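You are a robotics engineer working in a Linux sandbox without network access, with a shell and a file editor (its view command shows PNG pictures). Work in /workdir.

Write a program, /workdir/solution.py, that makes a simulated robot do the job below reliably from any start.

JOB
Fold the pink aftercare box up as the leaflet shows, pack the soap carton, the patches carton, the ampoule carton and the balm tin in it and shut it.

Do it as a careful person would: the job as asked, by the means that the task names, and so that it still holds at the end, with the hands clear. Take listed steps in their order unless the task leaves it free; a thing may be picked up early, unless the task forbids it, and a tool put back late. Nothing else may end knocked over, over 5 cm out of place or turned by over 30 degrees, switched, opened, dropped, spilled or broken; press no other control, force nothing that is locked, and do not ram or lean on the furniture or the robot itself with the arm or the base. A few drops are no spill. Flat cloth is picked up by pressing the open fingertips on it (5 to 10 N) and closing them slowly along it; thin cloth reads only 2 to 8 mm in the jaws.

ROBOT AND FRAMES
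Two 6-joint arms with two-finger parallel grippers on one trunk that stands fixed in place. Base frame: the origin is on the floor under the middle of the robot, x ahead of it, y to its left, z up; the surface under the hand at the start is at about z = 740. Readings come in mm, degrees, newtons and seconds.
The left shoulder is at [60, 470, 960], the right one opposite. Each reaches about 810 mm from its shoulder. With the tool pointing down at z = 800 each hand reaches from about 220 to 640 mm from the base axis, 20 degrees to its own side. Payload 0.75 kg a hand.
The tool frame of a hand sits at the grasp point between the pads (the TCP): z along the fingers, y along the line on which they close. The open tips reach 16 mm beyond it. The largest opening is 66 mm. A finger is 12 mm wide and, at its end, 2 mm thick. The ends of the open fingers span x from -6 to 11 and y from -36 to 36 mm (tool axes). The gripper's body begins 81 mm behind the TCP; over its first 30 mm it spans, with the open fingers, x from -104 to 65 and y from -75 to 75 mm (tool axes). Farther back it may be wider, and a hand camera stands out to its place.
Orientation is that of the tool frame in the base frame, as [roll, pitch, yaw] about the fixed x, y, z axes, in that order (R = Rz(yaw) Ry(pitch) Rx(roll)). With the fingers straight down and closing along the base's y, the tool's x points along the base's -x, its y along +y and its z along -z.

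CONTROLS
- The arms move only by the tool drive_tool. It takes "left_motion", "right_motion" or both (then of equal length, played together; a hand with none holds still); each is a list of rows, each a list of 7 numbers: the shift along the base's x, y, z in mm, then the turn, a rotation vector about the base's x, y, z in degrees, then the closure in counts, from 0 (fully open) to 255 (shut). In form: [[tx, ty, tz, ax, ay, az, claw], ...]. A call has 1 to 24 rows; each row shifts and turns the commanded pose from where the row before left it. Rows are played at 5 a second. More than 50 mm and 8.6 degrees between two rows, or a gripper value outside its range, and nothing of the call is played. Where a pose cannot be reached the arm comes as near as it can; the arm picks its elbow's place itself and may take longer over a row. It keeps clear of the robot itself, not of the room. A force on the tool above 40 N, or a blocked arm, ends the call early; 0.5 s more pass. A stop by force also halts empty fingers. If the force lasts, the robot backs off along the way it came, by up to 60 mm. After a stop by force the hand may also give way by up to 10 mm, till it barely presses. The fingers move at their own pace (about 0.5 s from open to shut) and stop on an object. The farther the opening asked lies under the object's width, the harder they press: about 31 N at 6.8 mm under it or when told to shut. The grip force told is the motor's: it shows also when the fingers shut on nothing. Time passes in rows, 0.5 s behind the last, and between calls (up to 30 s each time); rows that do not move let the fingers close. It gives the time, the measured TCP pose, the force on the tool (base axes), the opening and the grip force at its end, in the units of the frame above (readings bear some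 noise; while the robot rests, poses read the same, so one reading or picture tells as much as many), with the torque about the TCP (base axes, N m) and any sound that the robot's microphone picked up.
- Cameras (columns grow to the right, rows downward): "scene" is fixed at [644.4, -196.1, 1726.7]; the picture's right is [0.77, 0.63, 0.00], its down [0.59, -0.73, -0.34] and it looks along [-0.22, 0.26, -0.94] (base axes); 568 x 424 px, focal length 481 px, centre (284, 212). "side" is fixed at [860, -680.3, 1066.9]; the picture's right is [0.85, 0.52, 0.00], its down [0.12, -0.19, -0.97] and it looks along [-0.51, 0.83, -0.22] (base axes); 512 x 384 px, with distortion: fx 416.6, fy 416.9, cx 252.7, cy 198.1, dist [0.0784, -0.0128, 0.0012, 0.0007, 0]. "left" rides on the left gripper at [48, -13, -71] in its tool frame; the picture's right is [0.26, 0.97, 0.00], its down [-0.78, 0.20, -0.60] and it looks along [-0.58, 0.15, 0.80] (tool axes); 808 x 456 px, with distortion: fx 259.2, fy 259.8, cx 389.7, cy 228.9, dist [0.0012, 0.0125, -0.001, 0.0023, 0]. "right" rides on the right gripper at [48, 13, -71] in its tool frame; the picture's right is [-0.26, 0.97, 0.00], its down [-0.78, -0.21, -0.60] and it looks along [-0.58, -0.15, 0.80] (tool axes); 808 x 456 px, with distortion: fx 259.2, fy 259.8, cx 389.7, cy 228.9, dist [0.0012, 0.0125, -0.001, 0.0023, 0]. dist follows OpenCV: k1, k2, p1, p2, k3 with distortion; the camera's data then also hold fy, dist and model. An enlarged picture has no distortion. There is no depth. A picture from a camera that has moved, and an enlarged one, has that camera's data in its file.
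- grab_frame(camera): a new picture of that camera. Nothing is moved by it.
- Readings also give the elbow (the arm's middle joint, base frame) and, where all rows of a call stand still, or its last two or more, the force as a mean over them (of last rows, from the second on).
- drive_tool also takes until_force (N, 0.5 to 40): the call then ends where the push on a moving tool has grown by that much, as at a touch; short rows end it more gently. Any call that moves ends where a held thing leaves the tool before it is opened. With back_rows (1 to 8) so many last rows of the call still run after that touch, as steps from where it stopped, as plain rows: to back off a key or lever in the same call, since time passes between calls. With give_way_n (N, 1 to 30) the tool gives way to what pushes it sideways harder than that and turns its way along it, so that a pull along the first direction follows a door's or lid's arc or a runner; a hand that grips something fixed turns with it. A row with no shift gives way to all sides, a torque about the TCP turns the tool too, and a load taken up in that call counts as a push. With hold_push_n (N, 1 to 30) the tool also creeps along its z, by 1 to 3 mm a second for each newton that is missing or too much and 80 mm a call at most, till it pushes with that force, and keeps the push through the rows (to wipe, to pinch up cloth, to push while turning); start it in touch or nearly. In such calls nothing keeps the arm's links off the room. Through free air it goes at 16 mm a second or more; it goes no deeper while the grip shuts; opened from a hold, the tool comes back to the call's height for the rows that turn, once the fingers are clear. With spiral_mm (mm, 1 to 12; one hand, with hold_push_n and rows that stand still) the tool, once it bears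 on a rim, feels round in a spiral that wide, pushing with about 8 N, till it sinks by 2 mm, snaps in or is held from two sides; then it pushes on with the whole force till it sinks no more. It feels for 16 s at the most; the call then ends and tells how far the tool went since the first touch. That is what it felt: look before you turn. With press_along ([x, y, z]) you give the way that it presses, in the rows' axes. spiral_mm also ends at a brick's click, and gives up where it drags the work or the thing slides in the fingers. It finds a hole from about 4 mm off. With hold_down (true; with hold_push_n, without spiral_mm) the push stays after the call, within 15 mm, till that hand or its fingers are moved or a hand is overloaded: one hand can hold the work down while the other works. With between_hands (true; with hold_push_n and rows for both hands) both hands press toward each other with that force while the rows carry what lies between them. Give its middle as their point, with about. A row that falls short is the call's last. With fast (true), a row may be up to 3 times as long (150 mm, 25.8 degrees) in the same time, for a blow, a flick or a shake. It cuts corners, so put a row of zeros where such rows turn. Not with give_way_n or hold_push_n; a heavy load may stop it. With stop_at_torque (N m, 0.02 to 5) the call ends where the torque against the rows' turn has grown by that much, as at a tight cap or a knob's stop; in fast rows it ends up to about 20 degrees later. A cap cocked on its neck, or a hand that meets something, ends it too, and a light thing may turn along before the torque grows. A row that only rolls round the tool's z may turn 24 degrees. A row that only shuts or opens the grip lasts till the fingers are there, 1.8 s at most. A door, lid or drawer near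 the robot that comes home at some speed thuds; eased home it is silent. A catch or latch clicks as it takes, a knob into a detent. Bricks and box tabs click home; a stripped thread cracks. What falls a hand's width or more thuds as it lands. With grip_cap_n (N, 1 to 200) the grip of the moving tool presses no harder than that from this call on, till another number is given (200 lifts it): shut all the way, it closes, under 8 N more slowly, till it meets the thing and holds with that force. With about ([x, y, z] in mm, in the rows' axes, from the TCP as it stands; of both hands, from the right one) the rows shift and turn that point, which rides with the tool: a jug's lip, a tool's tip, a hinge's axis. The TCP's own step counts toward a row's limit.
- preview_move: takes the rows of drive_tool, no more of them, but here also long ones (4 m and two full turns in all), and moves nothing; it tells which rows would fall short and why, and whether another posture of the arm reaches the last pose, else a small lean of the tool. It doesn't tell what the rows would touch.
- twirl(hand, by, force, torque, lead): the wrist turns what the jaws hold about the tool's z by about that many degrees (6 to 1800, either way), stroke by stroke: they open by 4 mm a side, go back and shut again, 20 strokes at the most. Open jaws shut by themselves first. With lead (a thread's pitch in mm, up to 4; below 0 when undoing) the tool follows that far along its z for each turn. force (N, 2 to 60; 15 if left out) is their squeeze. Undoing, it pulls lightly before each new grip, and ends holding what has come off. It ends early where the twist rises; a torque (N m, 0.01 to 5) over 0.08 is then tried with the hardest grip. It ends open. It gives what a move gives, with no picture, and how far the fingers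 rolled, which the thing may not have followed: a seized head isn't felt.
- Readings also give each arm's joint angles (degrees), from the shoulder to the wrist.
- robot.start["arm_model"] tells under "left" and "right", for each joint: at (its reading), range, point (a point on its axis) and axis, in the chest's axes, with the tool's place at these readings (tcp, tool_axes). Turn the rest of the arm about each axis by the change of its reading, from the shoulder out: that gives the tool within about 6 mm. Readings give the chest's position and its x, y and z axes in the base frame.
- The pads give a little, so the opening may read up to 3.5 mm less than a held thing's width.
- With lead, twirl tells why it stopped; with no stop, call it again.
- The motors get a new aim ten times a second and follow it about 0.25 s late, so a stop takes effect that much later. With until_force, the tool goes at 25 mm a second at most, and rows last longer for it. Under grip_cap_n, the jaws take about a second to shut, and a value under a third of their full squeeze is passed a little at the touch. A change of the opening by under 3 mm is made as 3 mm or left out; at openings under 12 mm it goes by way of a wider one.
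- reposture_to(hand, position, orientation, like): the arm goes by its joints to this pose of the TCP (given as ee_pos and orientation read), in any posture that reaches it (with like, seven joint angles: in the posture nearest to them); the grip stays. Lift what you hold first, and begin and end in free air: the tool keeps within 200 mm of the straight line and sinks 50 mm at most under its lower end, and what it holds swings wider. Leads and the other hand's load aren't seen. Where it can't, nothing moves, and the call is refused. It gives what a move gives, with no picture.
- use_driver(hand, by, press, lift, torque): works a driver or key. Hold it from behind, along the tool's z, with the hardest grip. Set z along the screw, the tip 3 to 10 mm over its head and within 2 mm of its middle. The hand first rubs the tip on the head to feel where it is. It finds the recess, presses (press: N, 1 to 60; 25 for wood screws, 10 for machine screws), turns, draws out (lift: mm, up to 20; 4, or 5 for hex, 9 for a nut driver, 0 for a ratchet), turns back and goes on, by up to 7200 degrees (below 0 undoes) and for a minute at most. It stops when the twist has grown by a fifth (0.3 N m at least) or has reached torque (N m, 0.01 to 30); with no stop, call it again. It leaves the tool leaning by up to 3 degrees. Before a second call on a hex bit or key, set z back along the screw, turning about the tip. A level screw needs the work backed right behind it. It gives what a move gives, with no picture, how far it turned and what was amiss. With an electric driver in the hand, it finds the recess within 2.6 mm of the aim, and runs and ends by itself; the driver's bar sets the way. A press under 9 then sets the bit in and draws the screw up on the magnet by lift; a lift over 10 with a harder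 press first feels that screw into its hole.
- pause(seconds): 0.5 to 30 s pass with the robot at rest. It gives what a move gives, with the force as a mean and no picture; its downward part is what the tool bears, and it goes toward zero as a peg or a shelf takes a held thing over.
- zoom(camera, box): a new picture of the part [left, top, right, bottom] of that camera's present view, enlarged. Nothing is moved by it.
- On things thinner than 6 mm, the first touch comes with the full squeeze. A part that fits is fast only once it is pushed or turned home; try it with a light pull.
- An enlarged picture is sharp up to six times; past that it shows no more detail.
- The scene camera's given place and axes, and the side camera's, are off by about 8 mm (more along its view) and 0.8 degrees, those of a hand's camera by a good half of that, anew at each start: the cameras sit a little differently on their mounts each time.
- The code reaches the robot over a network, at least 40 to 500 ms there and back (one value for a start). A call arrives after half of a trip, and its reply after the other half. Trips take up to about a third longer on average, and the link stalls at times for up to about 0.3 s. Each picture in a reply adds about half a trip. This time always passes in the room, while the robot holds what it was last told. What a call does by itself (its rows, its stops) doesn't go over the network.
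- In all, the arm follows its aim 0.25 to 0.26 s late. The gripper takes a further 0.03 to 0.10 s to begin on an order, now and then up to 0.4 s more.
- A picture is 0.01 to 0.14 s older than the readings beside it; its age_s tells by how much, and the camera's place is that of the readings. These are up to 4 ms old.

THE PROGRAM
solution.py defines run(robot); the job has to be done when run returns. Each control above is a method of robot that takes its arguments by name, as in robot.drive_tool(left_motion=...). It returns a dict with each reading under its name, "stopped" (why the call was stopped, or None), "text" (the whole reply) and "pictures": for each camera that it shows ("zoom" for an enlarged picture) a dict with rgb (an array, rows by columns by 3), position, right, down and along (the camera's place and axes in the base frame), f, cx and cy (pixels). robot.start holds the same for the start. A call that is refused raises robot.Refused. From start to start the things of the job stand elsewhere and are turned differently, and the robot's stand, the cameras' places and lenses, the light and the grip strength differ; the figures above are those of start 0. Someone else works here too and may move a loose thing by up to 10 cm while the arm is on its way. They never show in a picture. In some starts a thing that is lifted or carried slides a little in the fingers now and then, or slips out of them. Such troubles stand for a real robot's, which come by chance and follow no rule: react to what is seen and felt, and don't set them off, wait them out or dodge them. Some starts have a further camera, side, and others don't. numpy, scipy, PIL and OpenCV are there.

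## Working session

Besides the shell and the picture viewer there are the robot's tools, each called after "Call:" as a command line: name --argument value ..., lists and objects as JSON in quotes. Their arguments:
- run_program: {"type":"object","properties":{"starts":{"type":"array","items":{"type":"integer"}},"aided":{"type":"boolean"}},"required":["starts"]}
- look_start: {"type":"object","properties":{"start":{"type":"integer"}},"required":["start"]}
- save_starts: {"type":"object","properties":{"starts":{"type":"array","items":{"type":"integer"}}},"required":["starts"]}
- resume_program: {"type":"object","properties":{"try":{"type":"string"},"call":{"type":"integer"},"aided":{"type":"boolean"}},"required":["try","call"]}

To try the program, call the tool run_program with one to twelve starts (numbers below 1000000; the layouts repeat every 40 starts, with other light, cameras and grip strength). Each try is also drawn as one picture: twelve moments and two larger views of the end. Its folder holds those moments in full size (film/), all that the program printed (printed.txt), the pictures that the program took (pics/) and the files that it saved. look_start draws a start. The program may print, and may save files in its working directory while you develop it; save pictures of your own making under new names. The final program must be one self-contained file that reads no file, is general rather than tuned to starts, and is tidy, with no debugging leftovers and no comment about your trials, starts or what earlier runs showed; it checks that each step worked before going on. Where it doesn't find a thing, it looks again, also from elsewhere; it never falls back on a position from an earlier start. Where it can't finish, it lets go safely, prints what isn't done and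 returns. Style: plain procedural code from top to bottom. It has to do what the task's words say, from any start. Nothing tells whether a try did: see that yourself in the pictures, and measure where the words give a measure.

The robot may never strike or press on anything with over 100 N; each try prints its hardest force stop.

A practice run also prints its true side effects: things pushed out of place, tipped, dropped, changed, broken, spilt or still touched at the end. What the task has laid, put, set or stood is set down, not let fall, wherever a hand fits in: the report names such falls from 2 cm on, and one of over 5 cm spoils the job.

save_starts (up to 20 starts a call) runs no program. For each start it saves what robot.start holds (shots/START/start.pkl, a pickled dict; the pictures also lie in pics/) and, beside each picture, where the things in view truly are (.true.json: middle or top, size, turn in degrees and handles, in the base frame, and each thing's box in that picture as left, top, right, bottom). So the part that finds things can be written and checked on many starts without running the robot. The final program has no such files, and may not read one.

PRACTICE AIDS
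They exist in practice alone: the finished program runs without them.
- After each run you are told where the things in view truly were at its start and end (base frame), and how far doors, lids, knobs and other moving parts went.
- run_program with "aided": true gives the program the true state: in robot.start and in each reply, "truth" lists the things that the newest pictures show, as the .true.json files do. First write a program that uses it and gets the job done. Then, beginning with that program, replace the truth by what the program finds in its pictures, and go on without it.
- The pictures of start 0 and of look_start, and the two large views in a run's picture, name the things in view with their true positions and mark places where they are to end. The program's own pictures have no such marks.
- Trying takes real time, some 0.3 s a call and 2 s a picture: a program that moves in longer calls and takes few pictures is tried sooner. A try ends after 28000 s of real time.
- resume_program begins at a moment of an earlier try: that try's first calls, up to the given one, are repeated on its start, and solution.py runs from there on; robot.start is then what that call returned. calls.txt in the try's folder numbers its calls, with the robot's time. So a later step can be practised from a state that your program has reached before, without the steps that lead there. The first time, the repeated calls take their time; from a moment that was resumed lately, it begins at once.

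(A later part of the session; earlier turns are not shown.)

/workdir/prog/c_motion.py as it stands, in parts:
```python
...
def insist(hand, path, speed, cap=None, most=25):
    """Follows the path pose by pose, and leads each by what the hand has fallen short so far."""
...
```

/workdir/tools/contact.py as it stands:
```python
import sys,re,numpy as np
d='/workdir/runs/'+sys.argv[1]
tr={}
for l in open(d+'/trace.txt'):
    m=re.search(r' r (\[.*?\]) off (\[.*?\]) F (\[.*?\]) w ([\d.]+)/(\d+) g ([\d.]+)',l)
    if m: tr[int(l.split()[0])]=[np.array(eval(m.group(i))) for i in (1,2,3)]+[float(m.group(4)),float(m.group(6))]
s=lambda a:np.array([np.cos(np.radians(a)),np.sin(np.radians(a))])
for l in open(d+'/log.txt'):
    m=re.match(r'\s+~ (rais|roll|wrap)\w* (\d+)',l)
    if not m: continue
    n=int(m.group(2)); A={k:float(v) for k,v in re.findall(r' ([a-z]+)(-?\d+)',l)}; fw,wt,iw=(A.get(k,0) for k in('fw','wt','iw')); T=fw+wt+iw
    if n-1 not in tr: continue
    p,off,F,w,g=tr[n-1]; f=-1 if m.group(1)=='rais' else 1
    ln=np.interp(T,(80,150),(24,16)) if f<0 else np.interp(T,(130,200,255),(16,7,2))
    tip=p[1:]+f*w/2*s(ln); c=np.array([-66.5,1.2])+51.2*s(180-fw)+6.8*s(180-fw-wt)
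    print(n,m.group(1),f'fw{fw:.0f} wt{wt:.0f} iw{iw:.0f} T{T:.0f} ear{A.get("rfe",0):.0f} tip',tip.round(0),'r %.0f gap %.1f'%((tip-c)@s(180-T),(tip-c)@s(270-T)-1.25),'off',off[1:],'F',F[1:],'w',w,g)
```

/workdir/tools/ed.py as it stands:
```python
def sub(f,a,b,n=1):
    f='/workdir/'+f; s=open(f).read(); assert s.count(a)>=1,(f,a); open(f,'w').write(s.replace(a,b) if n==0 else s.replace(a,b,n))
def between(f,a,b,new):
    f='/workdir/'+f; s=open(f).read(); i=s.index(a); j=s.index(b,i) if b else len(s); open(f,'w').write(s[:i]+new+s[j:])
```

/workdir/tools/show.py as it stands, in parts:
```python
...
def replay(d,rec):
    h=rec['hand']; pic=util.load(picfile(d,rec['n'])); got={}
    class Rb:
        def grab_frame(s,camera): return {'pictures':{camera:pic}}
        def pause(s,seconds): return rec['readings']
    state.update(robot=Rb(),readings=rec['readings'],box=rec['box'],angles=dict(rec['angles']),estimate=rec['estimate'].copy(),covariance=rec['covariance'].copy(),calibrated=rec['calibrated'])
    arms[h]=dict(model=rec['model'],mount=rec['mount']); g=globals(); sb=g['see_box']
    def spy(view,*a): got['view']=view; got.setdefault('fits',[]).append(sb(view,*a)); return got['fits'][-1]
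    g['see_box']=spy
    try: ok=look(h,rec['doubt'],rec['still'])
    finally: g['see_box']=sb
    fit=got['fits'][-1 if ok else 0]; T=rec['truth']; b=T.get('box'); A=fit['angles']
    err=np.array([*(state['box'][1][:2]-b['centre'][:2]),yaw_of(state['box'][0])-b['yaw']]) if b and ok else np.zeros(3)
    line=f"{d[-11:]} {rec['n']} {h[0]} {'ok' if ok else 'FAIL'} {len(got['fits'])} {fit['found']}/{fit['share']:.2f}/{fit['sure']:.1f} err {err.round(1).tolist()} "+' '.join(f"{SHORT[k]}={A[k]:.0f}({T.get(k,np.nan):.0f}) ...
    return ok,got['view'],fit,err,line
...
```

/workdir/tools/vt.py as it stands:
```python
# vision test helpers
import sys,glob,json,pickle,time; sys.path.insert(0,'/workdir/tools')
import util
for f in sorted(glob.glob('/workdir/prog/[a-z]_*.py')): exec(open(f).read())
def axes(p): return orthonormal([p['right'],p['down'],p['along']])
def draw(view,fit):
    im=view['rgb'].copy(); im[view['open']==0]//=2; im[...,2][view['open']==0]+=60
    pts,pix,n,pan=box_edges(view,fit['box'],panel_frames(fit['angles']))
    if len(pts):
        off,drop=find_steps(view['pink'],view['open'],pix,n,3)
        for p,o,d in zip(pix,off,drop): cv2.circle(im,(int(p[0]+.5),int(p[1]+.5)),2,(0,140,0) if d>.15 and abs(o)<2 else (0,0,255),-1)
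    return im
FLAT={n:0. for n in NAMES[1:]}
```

```bash
cd /workdir
sed -n '/STEP 1/,/STEP 2/p' runs/057_start11/log.txt | grep -E "look|catch" | cut -c1-130; python3 tools/show.py 057_start11 $(grep -E "ls=(-3|-7|82|76)\((25|40)" runs/057_start11/log.txt | awk '{print $2}')
```

```text
 look 47 slide_blank l   132/1.00/0.9 [324.0, 120.0, -19.0] err [-4.0, -2.0, 0.0] nudge 0.0 
 look 55 arrange l   110/0.98/1.4 [373.0, 159.0, -27.0] err [-4.0, -3.0, 0.0] nudge 0.0 
 look 58 slide_blank l   110/1.00/0.9 [372.0, 160.0, -27.0] err [-5.0, -2.0, -0.0] nudge 0.1 
 look 66 arrange l   113/0.97/1.3 [376.0, 160.0, -29.0] err [-3.0, -2.0, 0.0] nudge 0.0 
 look 70 fold_flat l   182/0.94/0.4 [373.0, 159.0, -28.0] err [-6.0, -3.0, 1.0] nudge 0.4 ls=1(0)
   ~ catch_edge 78 ls51 [380.0, 161.0, -29.0, 0.0]
   catch_edge 80 left side 7 -> True 
 look 83 fold_flat l FAILED wide 36/0.22/2.6 [373.0, 159.0, -28.0] err [-8.0, -2.0, 1.0] nudge 0.0 ls=-3(25)
 look 87 find_box l   278/0.99/0.7 [378.0, 158.0, -29.0] err [-3.0, -3.0, 0.0] nudge 0.1 ls=24(25)
 look 90 fold_flat l FAILED wide 44/0.23/3.5 [378.0, 158.0, -29.0] err [-3.0, -3.0, 0.0] nudge 0.0 ls=-7(25)
 look 94 find_box l   274/0.99/0.7 [378.0, 158.0, -29.0] err [-3.0, -3.0, 0.0] nudge 0.2 ls=24(25)
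 look 97 fold_flat l   188/0.97/0.4 [376.0, 158.0, -29.0] err [-5.0, -3.0, 0.0] nudge 0.0 ls=20(25)
 look 111 fold_flat l FAILED wide 41/0.23/2.3 [376.0, 158.0, -29.0] err [-5.0, -2.0, 0.0] nudge 0.0 ls=82(40)
 look 115 find_box l   284/0.99/0.7 [379.0, 157.0, -29.0] err [-2.0, -3.0, -0.0] nudge 0.2 ls=39(40)
 look 118 fold_flat l FAILED wide 48/0.29/1.8 [379.0, 157.0, -29.0] err [-2.0, -3.0, -0.0] nudge 0.0 ls=76(40)
 look 122 find_box l   278/0.99/0.7 [379.0, 157.0, -29.0] err [-2.0, -3.0, -0.0] nudge 0.2 ls=39(40)
 look 125 fold_flat l   180/0.97/0.5 [376.0, 157.0, -29.0] err [-5.0, -3.0, -0.0] nudge 0.3 ls=39(40)
 look 139 fold_flat l   188/0.97/0.5 [377.0, 156.0, -30.0] err [-5.0, -3.0, 0.0] nudge 0.3 ls=66(66)
 look 153 fold_flat l   201/0.96/0.5 [379.0, 154.0, -30.0] err [-6.0, -3.0, 0.0] nudge 0.2 ls=84(83)
 look 166 fold_flat l   177/0.86/0.6 [387.0, 152.0, -30.0] err [-3.0, -1.0, 0.0] nudge 0.2 ls=85(85) lfe=-0(-6) lbe=-1(-6)Traceback (most recent call last):
  File "/workdir/tools/show.py", line 27, in <module>
    ok,v,fit,err,line=replay(d,L[int(a)]); print(line); ims.append(draw(v,fit))
                      ~~~~~~^^^^^^^^^^^^^
  File "/workdir/tools/show.py", line 17, in replay
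    try: ok=look(h,rec['doubt'],rec['still'])
            ~~~~^^^^^^^^^^^^^^^^^^^^^^^^^^^^^
  File "<string>", line 116, in look
  File "<string>", line 181, in wait
  File "<string>", line 32, in note
KeyError: 'clicks'
```

View /tmp/a.png

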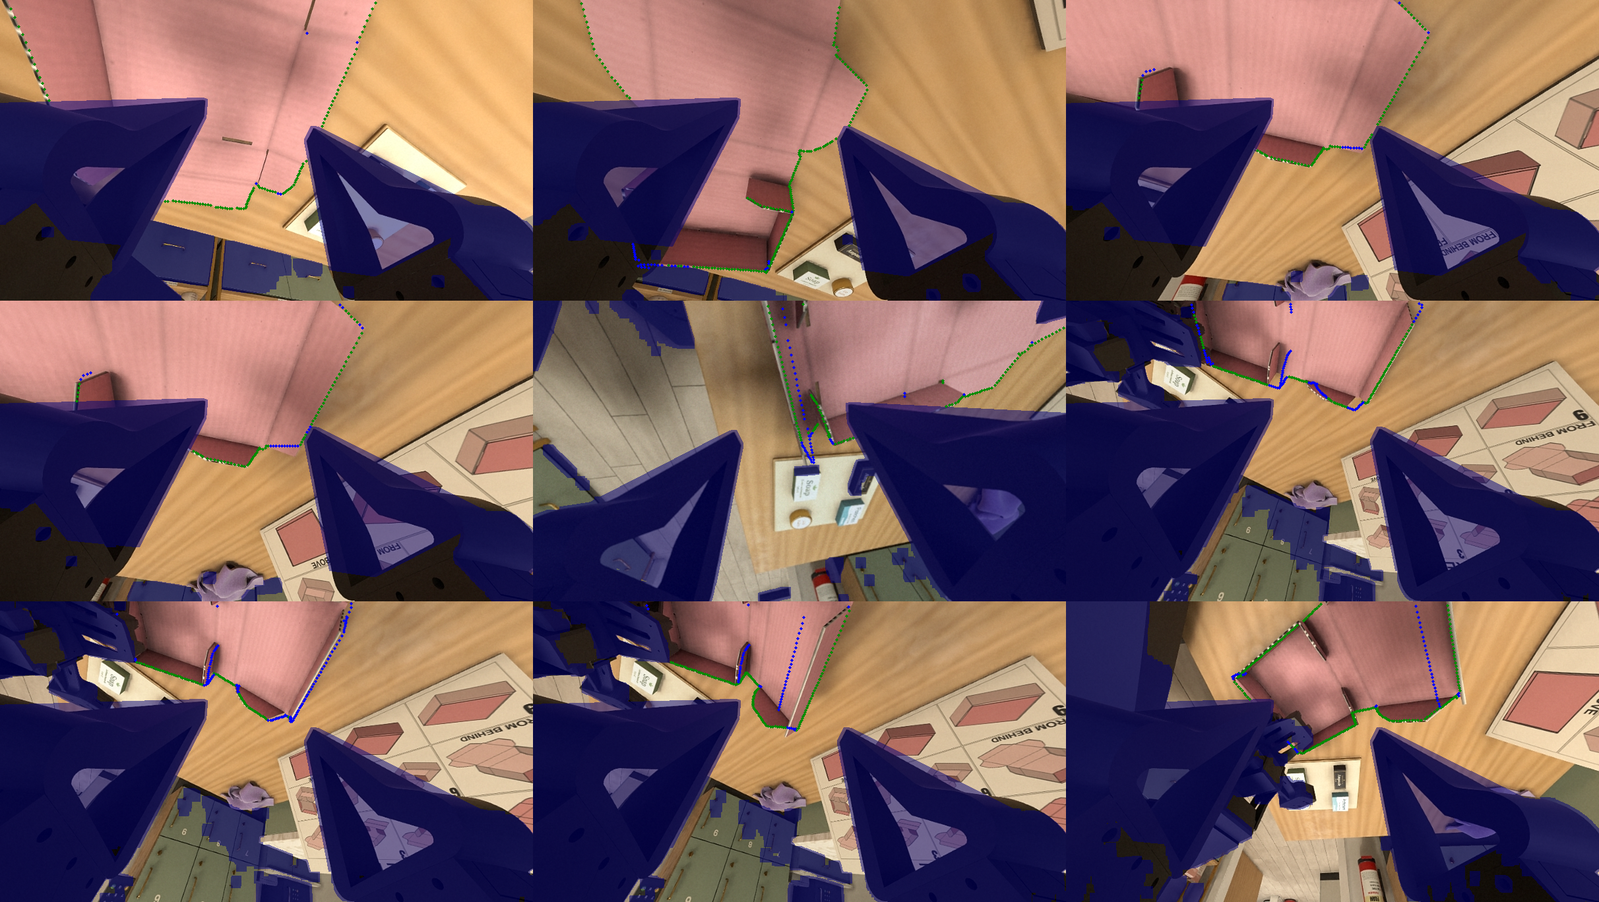

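```bash
cd /workdir; python3 - <<'E'
exec(open('/workdir/tools/ed.py').read())
sub('tools/show.py',"return rec['readings']","return {**rec['readings'],'text':''}")
sub('tools/show.py',"state.update(robot=Rb(),","state.update(clicks=0,robot=Rb(),")
E
python3 tools/show.py 057_start11 83 97 111 125
```

```text
057_start11 83 l FAIL 2 91/0.54/1.4 err [0.0, 0.0, 0.0] ls=61(25)~2.7
057_start11 97 l ok 1 188/0.97/0.4 err [-5.0, -3.1, 0.2] ls=20(25)~3.0
057_start11 111 l FAIL 2 107/0.61/1.5 err [0.0, 0.0, 0.0] ls=50(40)~2.4
057_start11 125 l ok 1 180/0.97/0.5 err [-5.3, -2.9, -0.3] ls=39(40)~2.0
```

View /tmp/a.png

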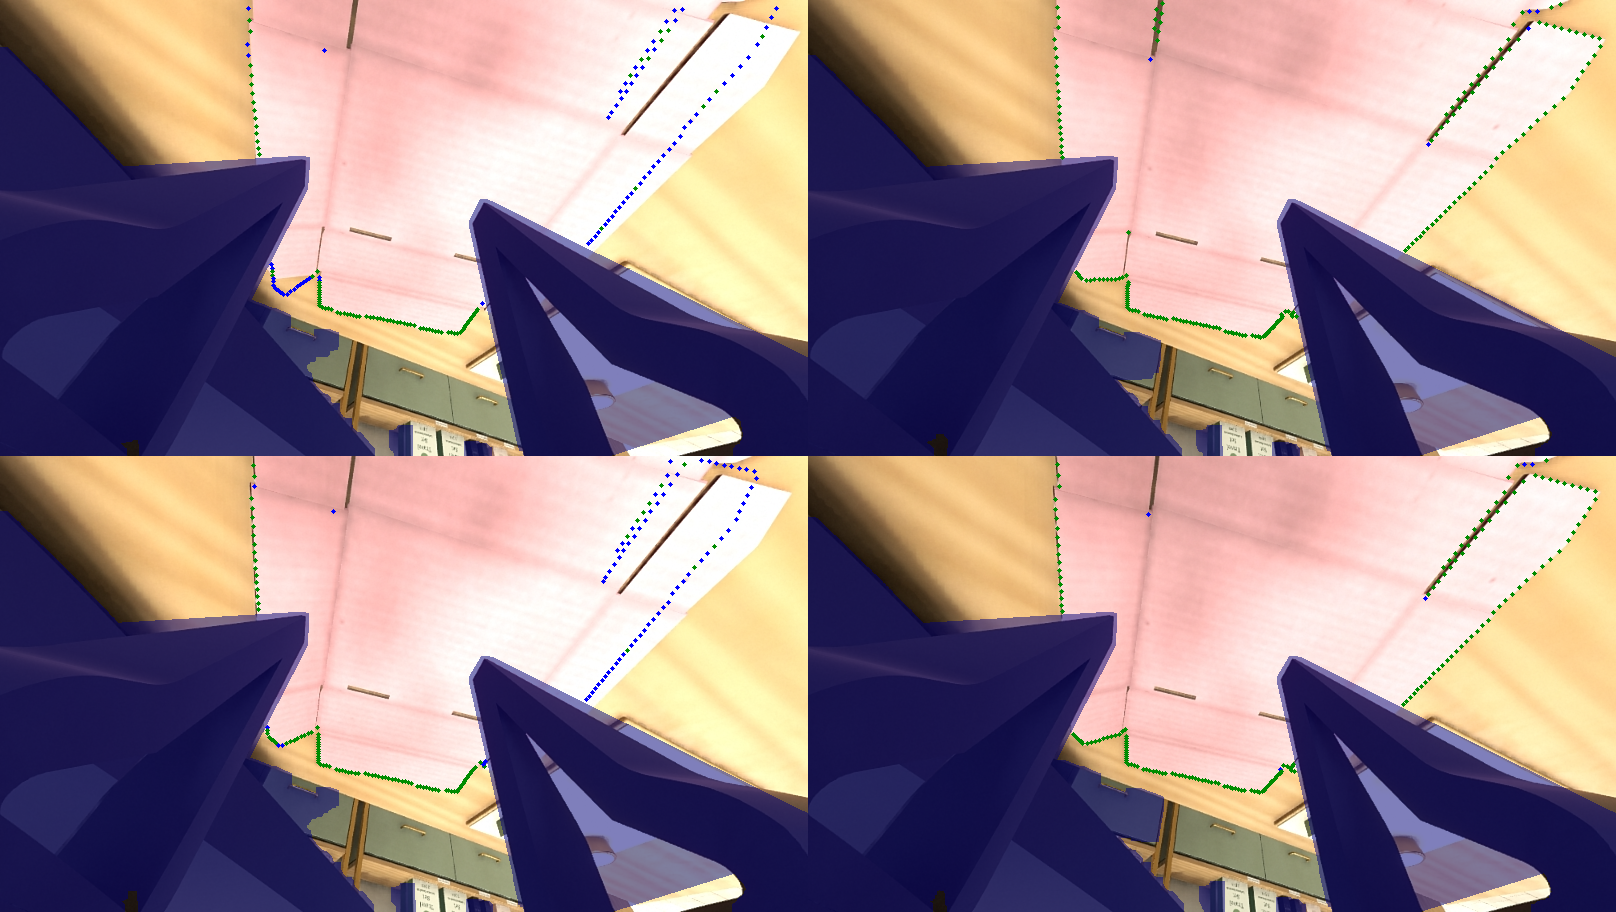

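```bash
cd /workdir && wc -l prog/*.py && cat prog/a_geometry.py prog/b_vision.py
```

```text
  264 prog/a_geometry.py
  204 prog/b_vision.py
  251 prog/c_motion.py
  179 prog/d_looking.py
  214 prog/e_flat.py
  187 prog/f_front.py
  126 prog/g_back.py
    5 prog/h_pack.py
   49 prog/z_run.py
 1479 total
"""Folds the pink mailer box, packs the four items into it and shuts it.

Lengths are in mm, forces in N, and angles in degrees unless they are joint angles (radians).
The box frame has its origin under the middle of the box's floor, x to the right, y toward the
lid and z up. The hand cameras are fitted to a model of the hinged card; that gives the box frame
as the looking arm sees it, and the angle of every crease.
"""
import re
from collections import namedtuple

import cv2
import numpy as np
from scipy.ndimage import map_coordinates
from scipy.spatial.transform import Rotation

HANDS = ('left', 'right')
TABLE = 740.0
UP = np.array([0.0, 0.0, 1.0])

state = {}   # the robot, its newest readings and what is known of the box and the items
arms = {}    # for each hand: kinematics, calibration and where it was last sent


class Trouble(Exception):
    """A step did not work out."""


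# ---------------------------------------------------------------- geometry

def unit(v):
    v = np.asarray(v, float)
    return v / np.linalg.norm(v)


def sind(a):
    return np.sin(np.radians(a))


def cosd(a):
    return np.cos(np.radians(a))


def rotation(vector):
    """The matrix of a rotation vector (radians)."""
    angle = np.sqrt(vector @ vector)
    if angle < 1e-12:
        return np.eye(3)
    x, y, z = vector / angle
    K = np.array([[0, -z, y], [z, 0, -x], [-y, x, 0]])
    return np.eye(3) + np.sin(angle) * K + (1 - np.cos(angle)) * K @ K


def rotation_vector(R):
    return Rotation.from_matrix(R).as_rotvec()


def turned(axis, degrees):
    return rotation(np.radians(degrees) * np.asarray(axis, float))


def orthonormal(columns):
    U, _, Vt = np.linalg.svd(np.array(columns, float).T)
    return U @ Vt


def tool_axes(z, x):
    """The tool's orientation with its fingers along z and its x axis as near to x as can be."""
    z = unit(z)
    x = unit(np.asarray(x, float) - z * np.dot(x, z))
    return np.array([x, np.cross(z, x), z]).T


def lean(toward_x, toward_y):
    """The direction of fingers that point down, and by these angles toward x and y."""
    return unit([np.tan(np.radians(toward_x)), np.tan(np.radians(toward_y)), -1])


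def flat_frame(x, y, yaw):
    return turned(UP, yaw), np.array([x, y, TABLE])


def yaw_of(R):
    return np.degrees(np.arctan2(R[1, 0], R[0, 0]))


# ---------------------------------------------------------------- arm kinematics

JOINTS = [0, 1, 3, 4, 5, 6]   # the readings hold one more joint, which never moves


def arm_model(start, hand):
    model = start['arm_model'][hand]
    chest = np.array([0, 0, 960.0])
    return dict(at=np.radians(model['at'])[JOINTS], range=np.radians(model['range'])[JOINTS],
                point=np.array(model['point'])[JOINTS] + chest,
                axis=np.array([unit(model['axis'][j]) for j in JOINTS]),
                tcp=np.array(model['tcp']) + chest, R=orthonormal(model['tool_axes']))


def chain(model, q):
    """The tool's place and orientation, the Jacobian and a point on each joint's axis."""
    R, t = np.eye(3), np.zeros(3)
    axes, points = np.empty((6, 3)), np.empty((6, 3))
    for j, (axis, point) in enumerate(zip(model['axis'], model['point'])):
        axes[j], points[j] = R @ axis, R @ point + t
        turn = rotation(axis * (q[j] - model['at'][j]))
        t = t + R @ (point - turn @ point)
        R = R @ turn
    p = R @ model['tcp'] + t
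    return p, R @ model['R'], np.vstack([np.cross(axes, p - points).T, axes.T]), points


def solve_joints(model, p, R, q):
    """The joint angles near q that give this pose, and by how much they miss it."""
    q = np.array(q, float)
    weight = np.array([1, 1, 1, 200, 200, 200.0])
    for _ in range(60):
        p_now, R_now, J, _ = chain(model, q)
        error = np.r_[p - p_now, rotation_vector(R @ R_now.T)] * weight
        if np.abs(error).max() < 0.01:
            break
        J = J * weight[:, None]
        step = np.linalg.solve(J.T @ J + 4 * np.eye(6), J.T @ error)
        q = np.clip(q + step * min(1, 0.4 / np.abs(step).max()), *model['range'].T)
    return q, np.linalg.norm(error)


def gravity_torque(model, q):
    """What the arm's own weight puts on each joint, in N m."""
    p, R, J, at = chain(model, q)
    masses = [(0.8, (at[1] + at[2]) / 2, 2), (0.45, (at[2] + at[3]) / 2, 3),
              (0.45, 0.7 * at[4] + 0.3 * at[3], 4), (0.15, at[5], 5),
              (0.75, p - 115 * R[:, 2] - 10 * R[:, 0], 6)]
    torque = np.zeros(6)
    for mass, centre, n in masses:
        arm = centre - at[:n]
        torque[:n] += 9.81e-3 * mass * (J[4, :n] * arm[:, 0] - J[3, :n] * arm[:, 1])
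    return torque


# ---------------------------------------------------------------- the card

CARD = 2.5


def both_halves(half):
    return half + [(-x, y) for x, y in half[::-1]]


def mirrored(outline):
    return [(-x, y) for x, y in outline[::-1]]


def ear_outline(sx, sy):
    points = [(88.9, 63.3), (134.2, 63.3), (134.2, 102.5), (124.3, 122.1), (88.9, 122.1)]
    return [(sx * x, sy * y) for x, y in points][::sx * sy]


SIDE = [(86.5, -63.3), (136.2, -63.3), (136.2, 63.3), (86.5, 63.3)]
WING = [(82.2, 124.3), (90, 126), (98.7, 131.8), (107, 141), (116.3, 155.6), (123.8, 171.1),
        (123.8, 217.2), (82.2, 234.2)]

# name: (parent, a point on the crease, the direction away from the crease, outline when flat)
PANELS = {
    'floor': (None, None, None, both_halves([(86.5, -66.5), (86.5, 66.5)])),
    'left side': ('floor', (-86.5, 0), (-1, 0), mirrored(SIDE)),
    'right side': ('floor', (86.5, 0), (1, 0), SIDE),
    'left front ear': ('left side', (0, -63.3), (0, -1), ear_outline(-1, -1)),
    'right front ear': ('right side', (0, -63.3), (0, -1), ear_outline(1, -1)),
    'left back ear': ('left side', (0, 63.3), (0, 1), ear_outline(-1, 1)),
    'right back ear': ('right side', (0, 63.3), (0, 1), ear_outline(1, 1)),
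    'front wall': ('floor', (0, -66.5), (0, -1), both_halves([(87.3, -117.7), (87.3, -66.5)])),
    'wall top': ('front wall', (0, -117.7), (0, -1), both_halves([(83, -124.5), (83, -117.7)])),
    'inner wall': ('wall top', (0, -124.5), (0, -1), both_halves(
        [(29.5, -173), (32.3, -176), (62.3, -176), (65, -173), (80, -173), (83, -124.5)])),
    'back wall': ('floor', (0, 66.5), (0, 1), both_halves([(85.8, 66.5), (85.8, 117.5)])),
    'lid': ('back wall', (0, 117.5), (0, 1), both_halves([(82.2, 117.5), (82.2, 240.7)])),
    'left wing': ('lid', (-82.2, 0), (-1, 0), mirrored(WING)),
    'right wing': ('lid', (82.2, 0), (1, 0), WING),
    'flap': ('lid', (0, 240.7), (0, 1), both_halves([(76.3, 240.7), (64.7, 283.7)])),
}
NAMES = list(PANELS)
CREASE_AXIS = {name: np.cross([*panel[2], 0], UP) for name, panel in PANELS.items() if panel[0]}


def ancestry(name):
    return [name] + ancestry(PANELS[name][0]) if name else []


# MOVES_WITH[i, j]: panel i moves when crease j is folded
MOVES_WITH = np.array([[other in ancestry(name) for other in NAMES] for name in NAMES])


def panel_frames(angles):
    """For each panel, the rotation and shift that take its flat points into the box frame."""
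    R, t = np.empty((len(NAMES), 3, 3)), np.empty((len(NAMES), 3))
    R[0], t[0] = np.eye(3), UP * CARD / 2
    for i, name in enumerate(NAMES[1:], 1):
        parent, point = NAMES.index(PANELS[name][0]), np.array([*PANELS[name][1], 0])
        fold = turned(CREASE_AXIS[name], angles[name])
        R[i], t[i] = R[parent] @ fold, t[parent] + R[parent] @ (point - fold @ point)
    return R, t


def blank_map():
    """A map of the flat blank at 4 pixels a mm that holds each panel's number, else -1."""
    numbers = np.full((2000, 1200), -1, np.int16)
    for i, panel in enumerate(PANELS.values()):
        corners = np.round((np.array(panel[3]) + (150, 200)) * 4).astype(np.int32)
        cv2.fillPoly(numbers, [corners], i)
    return numbers


BLANK_MAP = blank_map()


def panel_at(xy):
    column = np.clip((xy[..., 0] + 150) * 4 + 0.5, 0, 1199).astype(int)
    row = np.clip((xy[..., 1] + 200) * 4 + 0.5, 0, 1999).astype(int)
    return BLANK_MAP[row, column]


def outline_samples():
    """Points along all outlines: their panel, flat place, outward normal, and whether it is a cut."""
    panel, place, normal = [], [], []
    for i, (_, _, _, outline) in enumerate(PANELS.values()):
        for a, b in zip(np.array(outline, float), np.roll(outline, -1, axis=0)):
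            length = np.linalg.norm(b - a)
            if length < 7.5:
                continue
            along = (b - a) / length
            for s in np.linspace(2.5, length - 2.5, int(length / 4) + 1):
                panel.append(i)
                place.append([*(a + s * along), 0])
                normal.append([along[1], -along[0], 0])
    place, normal = np.array(place), np.array(normal)
    return np.array(panel), place, normal, panel_at(place + normal) < 0


def face_samples():
    """Points all over the faces: their panel and flat place."""
    place = np.array([(x, y, 0) for x in np.arange(-132, 133, 12.0) for y in np.arange(-170, 283, 12.0)])
    panel = panel_at(place)
    return panel[panel >= 0], place[panel >= 0]


EDGE_PANEL, EDGE_PLACE, EDGE_NORMAL, EDGE_CUT = outline_samples()
FACE_PANEL, FACE_PLACE = face_samples()


def placed(frames, panel, points):
    return np.einsum('nij,nj->ni', frames[0][panel], points) + frames[1][panel]


def first_hit(frames, eye, rays, panels=range(len(NAMES))):
    """The number of the panel that each ray from the eye meets first, else -1."""
    hit, depth = np.full(len(rays), -1), np.full(len(rays), np.inf)
    for i in panels:
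        origin, way = (eye - frames[1][i]) @ frames[0][i], rays @ frames[0][i]
        s = (np.sign(origin[2]) * CARD / 2 - origin[2]) / (way[:, 2] + 1e-9)
        nearer = (s > 0) & (s < depth) & (panel_at(origin[:2] + s[:, None] * way[:, :2]) == i)
        hit[nearer], depth[nearer] = i, s[nearer]
    return hit


# ---------------------------------------------------------------- pictures

def to_pixels(view, points):
    """Where points given in the camera's axes show, and whether they lie within the picture."""
    depth = np.maximum(points[..., 2], 1.0)
    x, y = np.clip(points[..., 0] / depth, -3, 3), np.clip(points[..., 1] / depth, -3, 3)
    k1, k2, p1, p2, k3 = view['dist']
    r2 = x * x + y * y
    radial = 1 + r2 * (k1 + r2 * (k2 + r2 * k3))
    u = view['f'] * (x * radial + 2 * p1 * x * y + p2 * (r2 + 2 * x * x)) + view['cx']
    v = view['fy'] * (y * radial + 2 * p2 * x * y + p1 * (r2 + 2 * y * y)) + view['cy']
    height, width = view['rgb'].shape[:2]
    inside = (points[..., 2] > 15) & (r2 < 3.6) & (u > 3) & (u < width - 4) & (v > 3) & (v < height - 4)
    return np.stack([u, v], -1), inside


def to_rays(view, pixels):
    matrix = np.array([[view['f'], 0, view['cx']], [0, view['fy'], view['cy']], [0, 0, 1]])
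    xy = cv2.undistortPoints(np.asarray(pixels, float).reshape(-1, 1, 2), matrix, view['dist'])[:, 0]
    return np.c_[xy, np.ones(len(xy))]


def sample(image, pixels):
    return map_coordinates(image, [pixels[..., 1], pixels[..., 0]], order=1, mode='nearest')


def make_view(picture, R, t):
    """A picture with its camera's axes and place, and the maps that the fits work on."""
    view = dict(rgb=picture['rgb'], R=R, t=t, f=picture['f'], fy=picture.get('fy', picture['f']),
                cx=picture['cx'], cy=picture['cy'], dist=np.array(picture.get('dist', [0.0] * 5), float))
    smooth = cv2.GaussianBlur(picture['rgb'].astype(np.float32), (0, 0), 0.8)
    red, green, blue = np.moveaxis(smooth, 2, 0)
    view['light'] = light = smooth.max(2)
    # red clips first in a bright picture; on card and wood alike it lies a third above green
    red = np.maximum(red, green * (1 + np.clip(np.minimum(red - 246, (256 - green) / 3) / 20, 0, 0.33)) * (red > 246))
    # about 0.7 for the card, lit or shaded, and about 0 for wood and greys
    colour = red - smooth.min(2)
    view['pink'] = np.clip((red + blue - 2 * green) / (colour + 15), 0, 0.8) * (blue < red)
    view['card'] = np.clip((view['pink'] - 0.35) / 0.15, -1, 1)
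    view['open'] = np.ones_like(light)
    # the robot's own dark parts hide what is behind them
    dark = (light < 0.48 * np.percentile(light, 85)) & (cv2.blur(colour, (5, 5)) < 0.3 * light + 4)
    hide(view, cv2.morphologyEx(dark.astype(np.uint8), cv2.MORPH_OPEN, np.ones((9, 9), np.uint8)))
    return view


def hide(view, mask):
    """Takes these pixels, and a margin round them, out of the fits."""
    view['open'] *= 1 - cv2.dilate(mask, np.ones((7, 7), np.uint8))
    view['card'] *= view['open']


def find_steps(image, valid, pixels, normals, reach):
    """Along each normal, the offset and the size of the best drop in the image within the reach."""
    s = np.arange(-reach - 1.5, reach + 1.6, 0.5)
    line = pixels[:, None] + normals[:, None] * s[:, None]
    value, usable = sample(image, line), sample(valid, line) > 0.99
    drop = np.maximum(value[:, :-6] - value[:, 6:], 0) * (usable[:, :-6] & usable[:, 6:])
    s = s[3:-3]
    best = np.argmax(drop * (1 - 0.5 * (s / reach) ** 2), 1)
    weight = drop ** 2 * np.exp(-0.5 * ((s - s[best][:, None]) / 1.5) ** 2) + 1e-12
    return (weight * s).sum(1) / weight.sum(1), drop[np.arange(len(best)), best]


def edge_normals(view, points, along, outward):
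    """Pixels of edge points (camera axes), whether they show, and the edges' normals in the picture."""
    pixels, inside = to_pixels(view, points)
    tangent = to_pixels(view, points + 0.5 * along)[0] - pixels
    normals = tangent[:, ::-1] * (1, -1) / (np.linalg.norm(tangent, axis=1)[:, None] + 1e-9)
    side = ((to_pixels(view, points + 0.5 * outward)[0] - pixels) * normals).sum(1)
    return pixels, inside, normals * np.sign(side)[:, None]


def normal_gradient(view, points, normals):
    """How far an edge shifts in the picture, across itself, per mm that its point moves."""
    pixels = to_pixels(view, points)[0]
    return np.stack([((to_pixels(view, points + 0.1 * step)[0] - pixels) * normals).sum(1) * 10
                     for step in np.eye(3)], 1)


def robust_step(J, offset, weight, reach, stiffness, moved):
    """The step that best explains the edges' offsets, heeding outliers little, with a pull back to the start.

    Returns it with its information matrix and what is left of each offset.
    """
    step = np.zeros(len(moved))
    for k in range(5):
        heed = weight / (1 + ((offset - J @ step) / max(0.8, reach / (1 + k))) ** 2)
        information = J.T @ (J * heed[:, None]) + np.diag(stiffness)
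        step = np.linalg.solve(information, J.T @ (heed * offset) - stiffness * moved)
    return step, information, offset - J @ step


# ---------------------------------------------------------------- seeing the box

def camera_in(box, view):
    return box[0].T @ view['R'], (view['t'] - box[1]) @ box[0]


def box_edges(view, box, frames):
    """The edge points at which pink should give way to something else in this view."""
    R, eye = camera_in(box, view)
    face = frames[0][EDGE_PANEL, :, 2]
    outward = np.einsum('nij,nj->ni', frames[0][EDGE_PANEL], EDGE_NORMAL)
    points = placed(frames, EDGE_PANEL, EDGE_PLACE)
    sight = eye - points
    sight /= np.linalg.norm(sight, axis=1)[:, None]
    facing = (sight * face).sum(1)
    points = points + face * np.sign(facing)[:, None] * CARD / 2
    pixels, inside, normals = edge_normals(view, (points - eye) @ R, np.cross(face, outward) @ R, outward @ R)
    keep = inside & (np.abs(facing) > 0.12) & (sample(view['open'], pixels) > 0.99)
    if not keep.any():
        return points[keep], pixels[keep], normals[keep], EDGE_PANEL[keep]
    points, pixels, normals, panel = points[keep], pixels[keep], normals[keep], EDGE_PANEL[keep]
    cut_shows = (EDGE_CUT & ((sight * outward).sum(1) > 0.4))[keep]
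    within = first_hit(frames, eye, to_rays(view, pixels - 2 * normals) @ R.T)
    beyond = first_hit(frames, eye, to_rays(view, pixels + 5 * normals) @ R.T)
    keep = (within == panel) & ((beyond < 0) | cut_shows)
    return points[keep], pixels[keep], normals[keep], panel[keep]


def search_box(view, box, angles, shift, turn, unsure=()):
    """The box frame, within this shift and turn on the table, that best matches the pink.

    Panels that move with the unsure creases are left out.
    """
    frames = panel_frames(angles)
    sure = ~MOVES_WITH[:, [NAMES.index(name) for name in unsure]].any(1)
    faces = placed(frames, FACE_PANEL, FACE_PLACE)[sure[FACE_PANEL]]
    rim = placed(frames, EDGE_PANEL, EDGE_PLACE + 6 * EDGE_NORMAL)[sure[EDGE_PANEL]][::2]
    centre = faces.mean(0) * (1, 1, 0)
    for step, thin in ((12, 3), (5, 1), (2, 1)):
        R, eye = camera_in(box, view)
        clear = rim[first_hit(frames, eye, rim - eye) < 0]
        points = np.vstack([faces, clear])[::thin]
        sign = np.r_[np.ones(len(faces)), -np.ones(len(clear))][::thin]
        card = cv2.GaussianBlur(view['card'], (0, 0), step / 3)
        offsets = np.arange(-(shift // step), shift // step + 1) * step
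        shifts = np.array([(x, y, 0) for x in offsets for y in offsets], float)
        best = (-np.inf, None, None)
        for yaw in np.arange(-(turn // (step / 2.5)), turn // (step / 2.5) + 1) * step / 2.5:
            moved = (points - centre) @ turned(UP, yaw).T + centre
            pixels, inside = to_pixels(view, ((moved - eye) @ R)[None] + (shifts @ R)[:, None])
            pixels = (pixels * inside[..., None] + 0.5).astype(int)
            match = card[pixels[..., 1], pixels[..., 0]] * inside * sign
            score = np.where(match < 0, 3 * match, match).sum(1)
            score -= 0.3 * np.minimum(np.linalg.norm(shifts, axis=1) + 2.5 * abs(yaw), 30) / thin
            if score.max() > best[0]:
                best = (score.max(), yaw, shifts[score.argmax()])
        spin = turned(UP, best[1])
        box = (box[0] @ spin, box[1] + box[0] @ (best[2] + centre - spin @ centre))
        shift, turn = step + 3, step / 2.5 + 1.3
    return box


def pink_covered(view, box, frames):
    """How many points of a coarse grid in the picture the card would cover that are pink, less those that are not."""
    if 'grid' not in view:
        height, width = view['card'].shape
        v, u = np.mgrid[4:height:7, 4:width:7].reshape(2, -1)
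        known = view['open'][v, u] > 0
        view['grid'] = to_rays(view, np.c_[u, v][known]), view['card'][v, u][known]
    rays, card = view['grid']
    R, eye = camera_in(box, view)
    return card[first_hit(frames, eye, rays @ R.T) >= 0].sum()


def fit_box(view, box, angles, doubt, sway):
    """Fits the box frame and the creases to the card's edges.

    doubt gives the spread of each crease that may be fitted, sway that of the frame's height and tilt.
    Returns the frame, the angles, their spreads and the number and share of the edge points found.
    """
    names = list(doubt)
    index = [NAMES.index(name) for name in names]
    angles, (R, t) = dict(angles), box
    stiffness = 1 / np.array([8, 8, sway[0], sway[1], sway[1], 3] + [doubt[name] for name in names]) ** 2
    moved = np.zeros(len(stiffness))
    for reach in (20, 14, 9, 6, 4, 3, 3) if sway[0] > 5 else (10, 7, 4, 3, 3):
        frames = panel_frames(angles)
        points, pixels, normals, panel = box_edges(view, (R, t), frames)
        if len(points) < 10:
            return dict(box=(R, t), angles=angles, spread=dict(doubt), found=0, share=0.0, sure=np.inf, score=-np.inf)
        offset, drop = find_steps(view['pink'], view['open'], pixels, normals, reach)
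        R_camera, eye = camera_in((R, t), view)
        gradient = normal_gradient(view, (points - eye) @ R_camera, normals) @ R_camera.T
        columns = [gradient, np.radians(np.cross(points, gradient))]
        for name, j in zip(names, index):
            lever = points - frames[0][j] @ [*PANELS[name][1], 0] - frames[1][j]
            swing = np.cross(frames[0][j] @ CREASE_AXIS[name], lever)
            columns.append((np.radians((swing * gradient).sum(1)) * MOVES_WITH[panel, j])[:, None])
        step, information, miss = robust_step(np.hstack(columns), offset, 0.25 * (drop > 0.15), reach, stiffness, moved)
        moved += step
        R, t = R @ rotation(np.radians(step[3:6])), t + R @ step[:3]
        for name, change in zip(names, step[6:]):
            angles[name] += change
    covariance = np.linalg.inv(information)
    spread = np.sqrt(np.diag(covariance))
    found = (drop > 0.15) & (np.abs(miss) < 2)
    score = (np.where(found, 1 - 0.25 * miss ** 2, -1).sum() + pink_covered(view, (R, t), panel_frames(angles))
             - 0.5 * stiffness @ moved ** 2)
    return dict(box=(R, t), angles=angles, spread=dict(zip(names, spread[6:])), found=int(found.sum()),
                share=found.mean(), sure=max(spread[0], spread[1]), covariance=covariance[:6, :6], score=score)
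```

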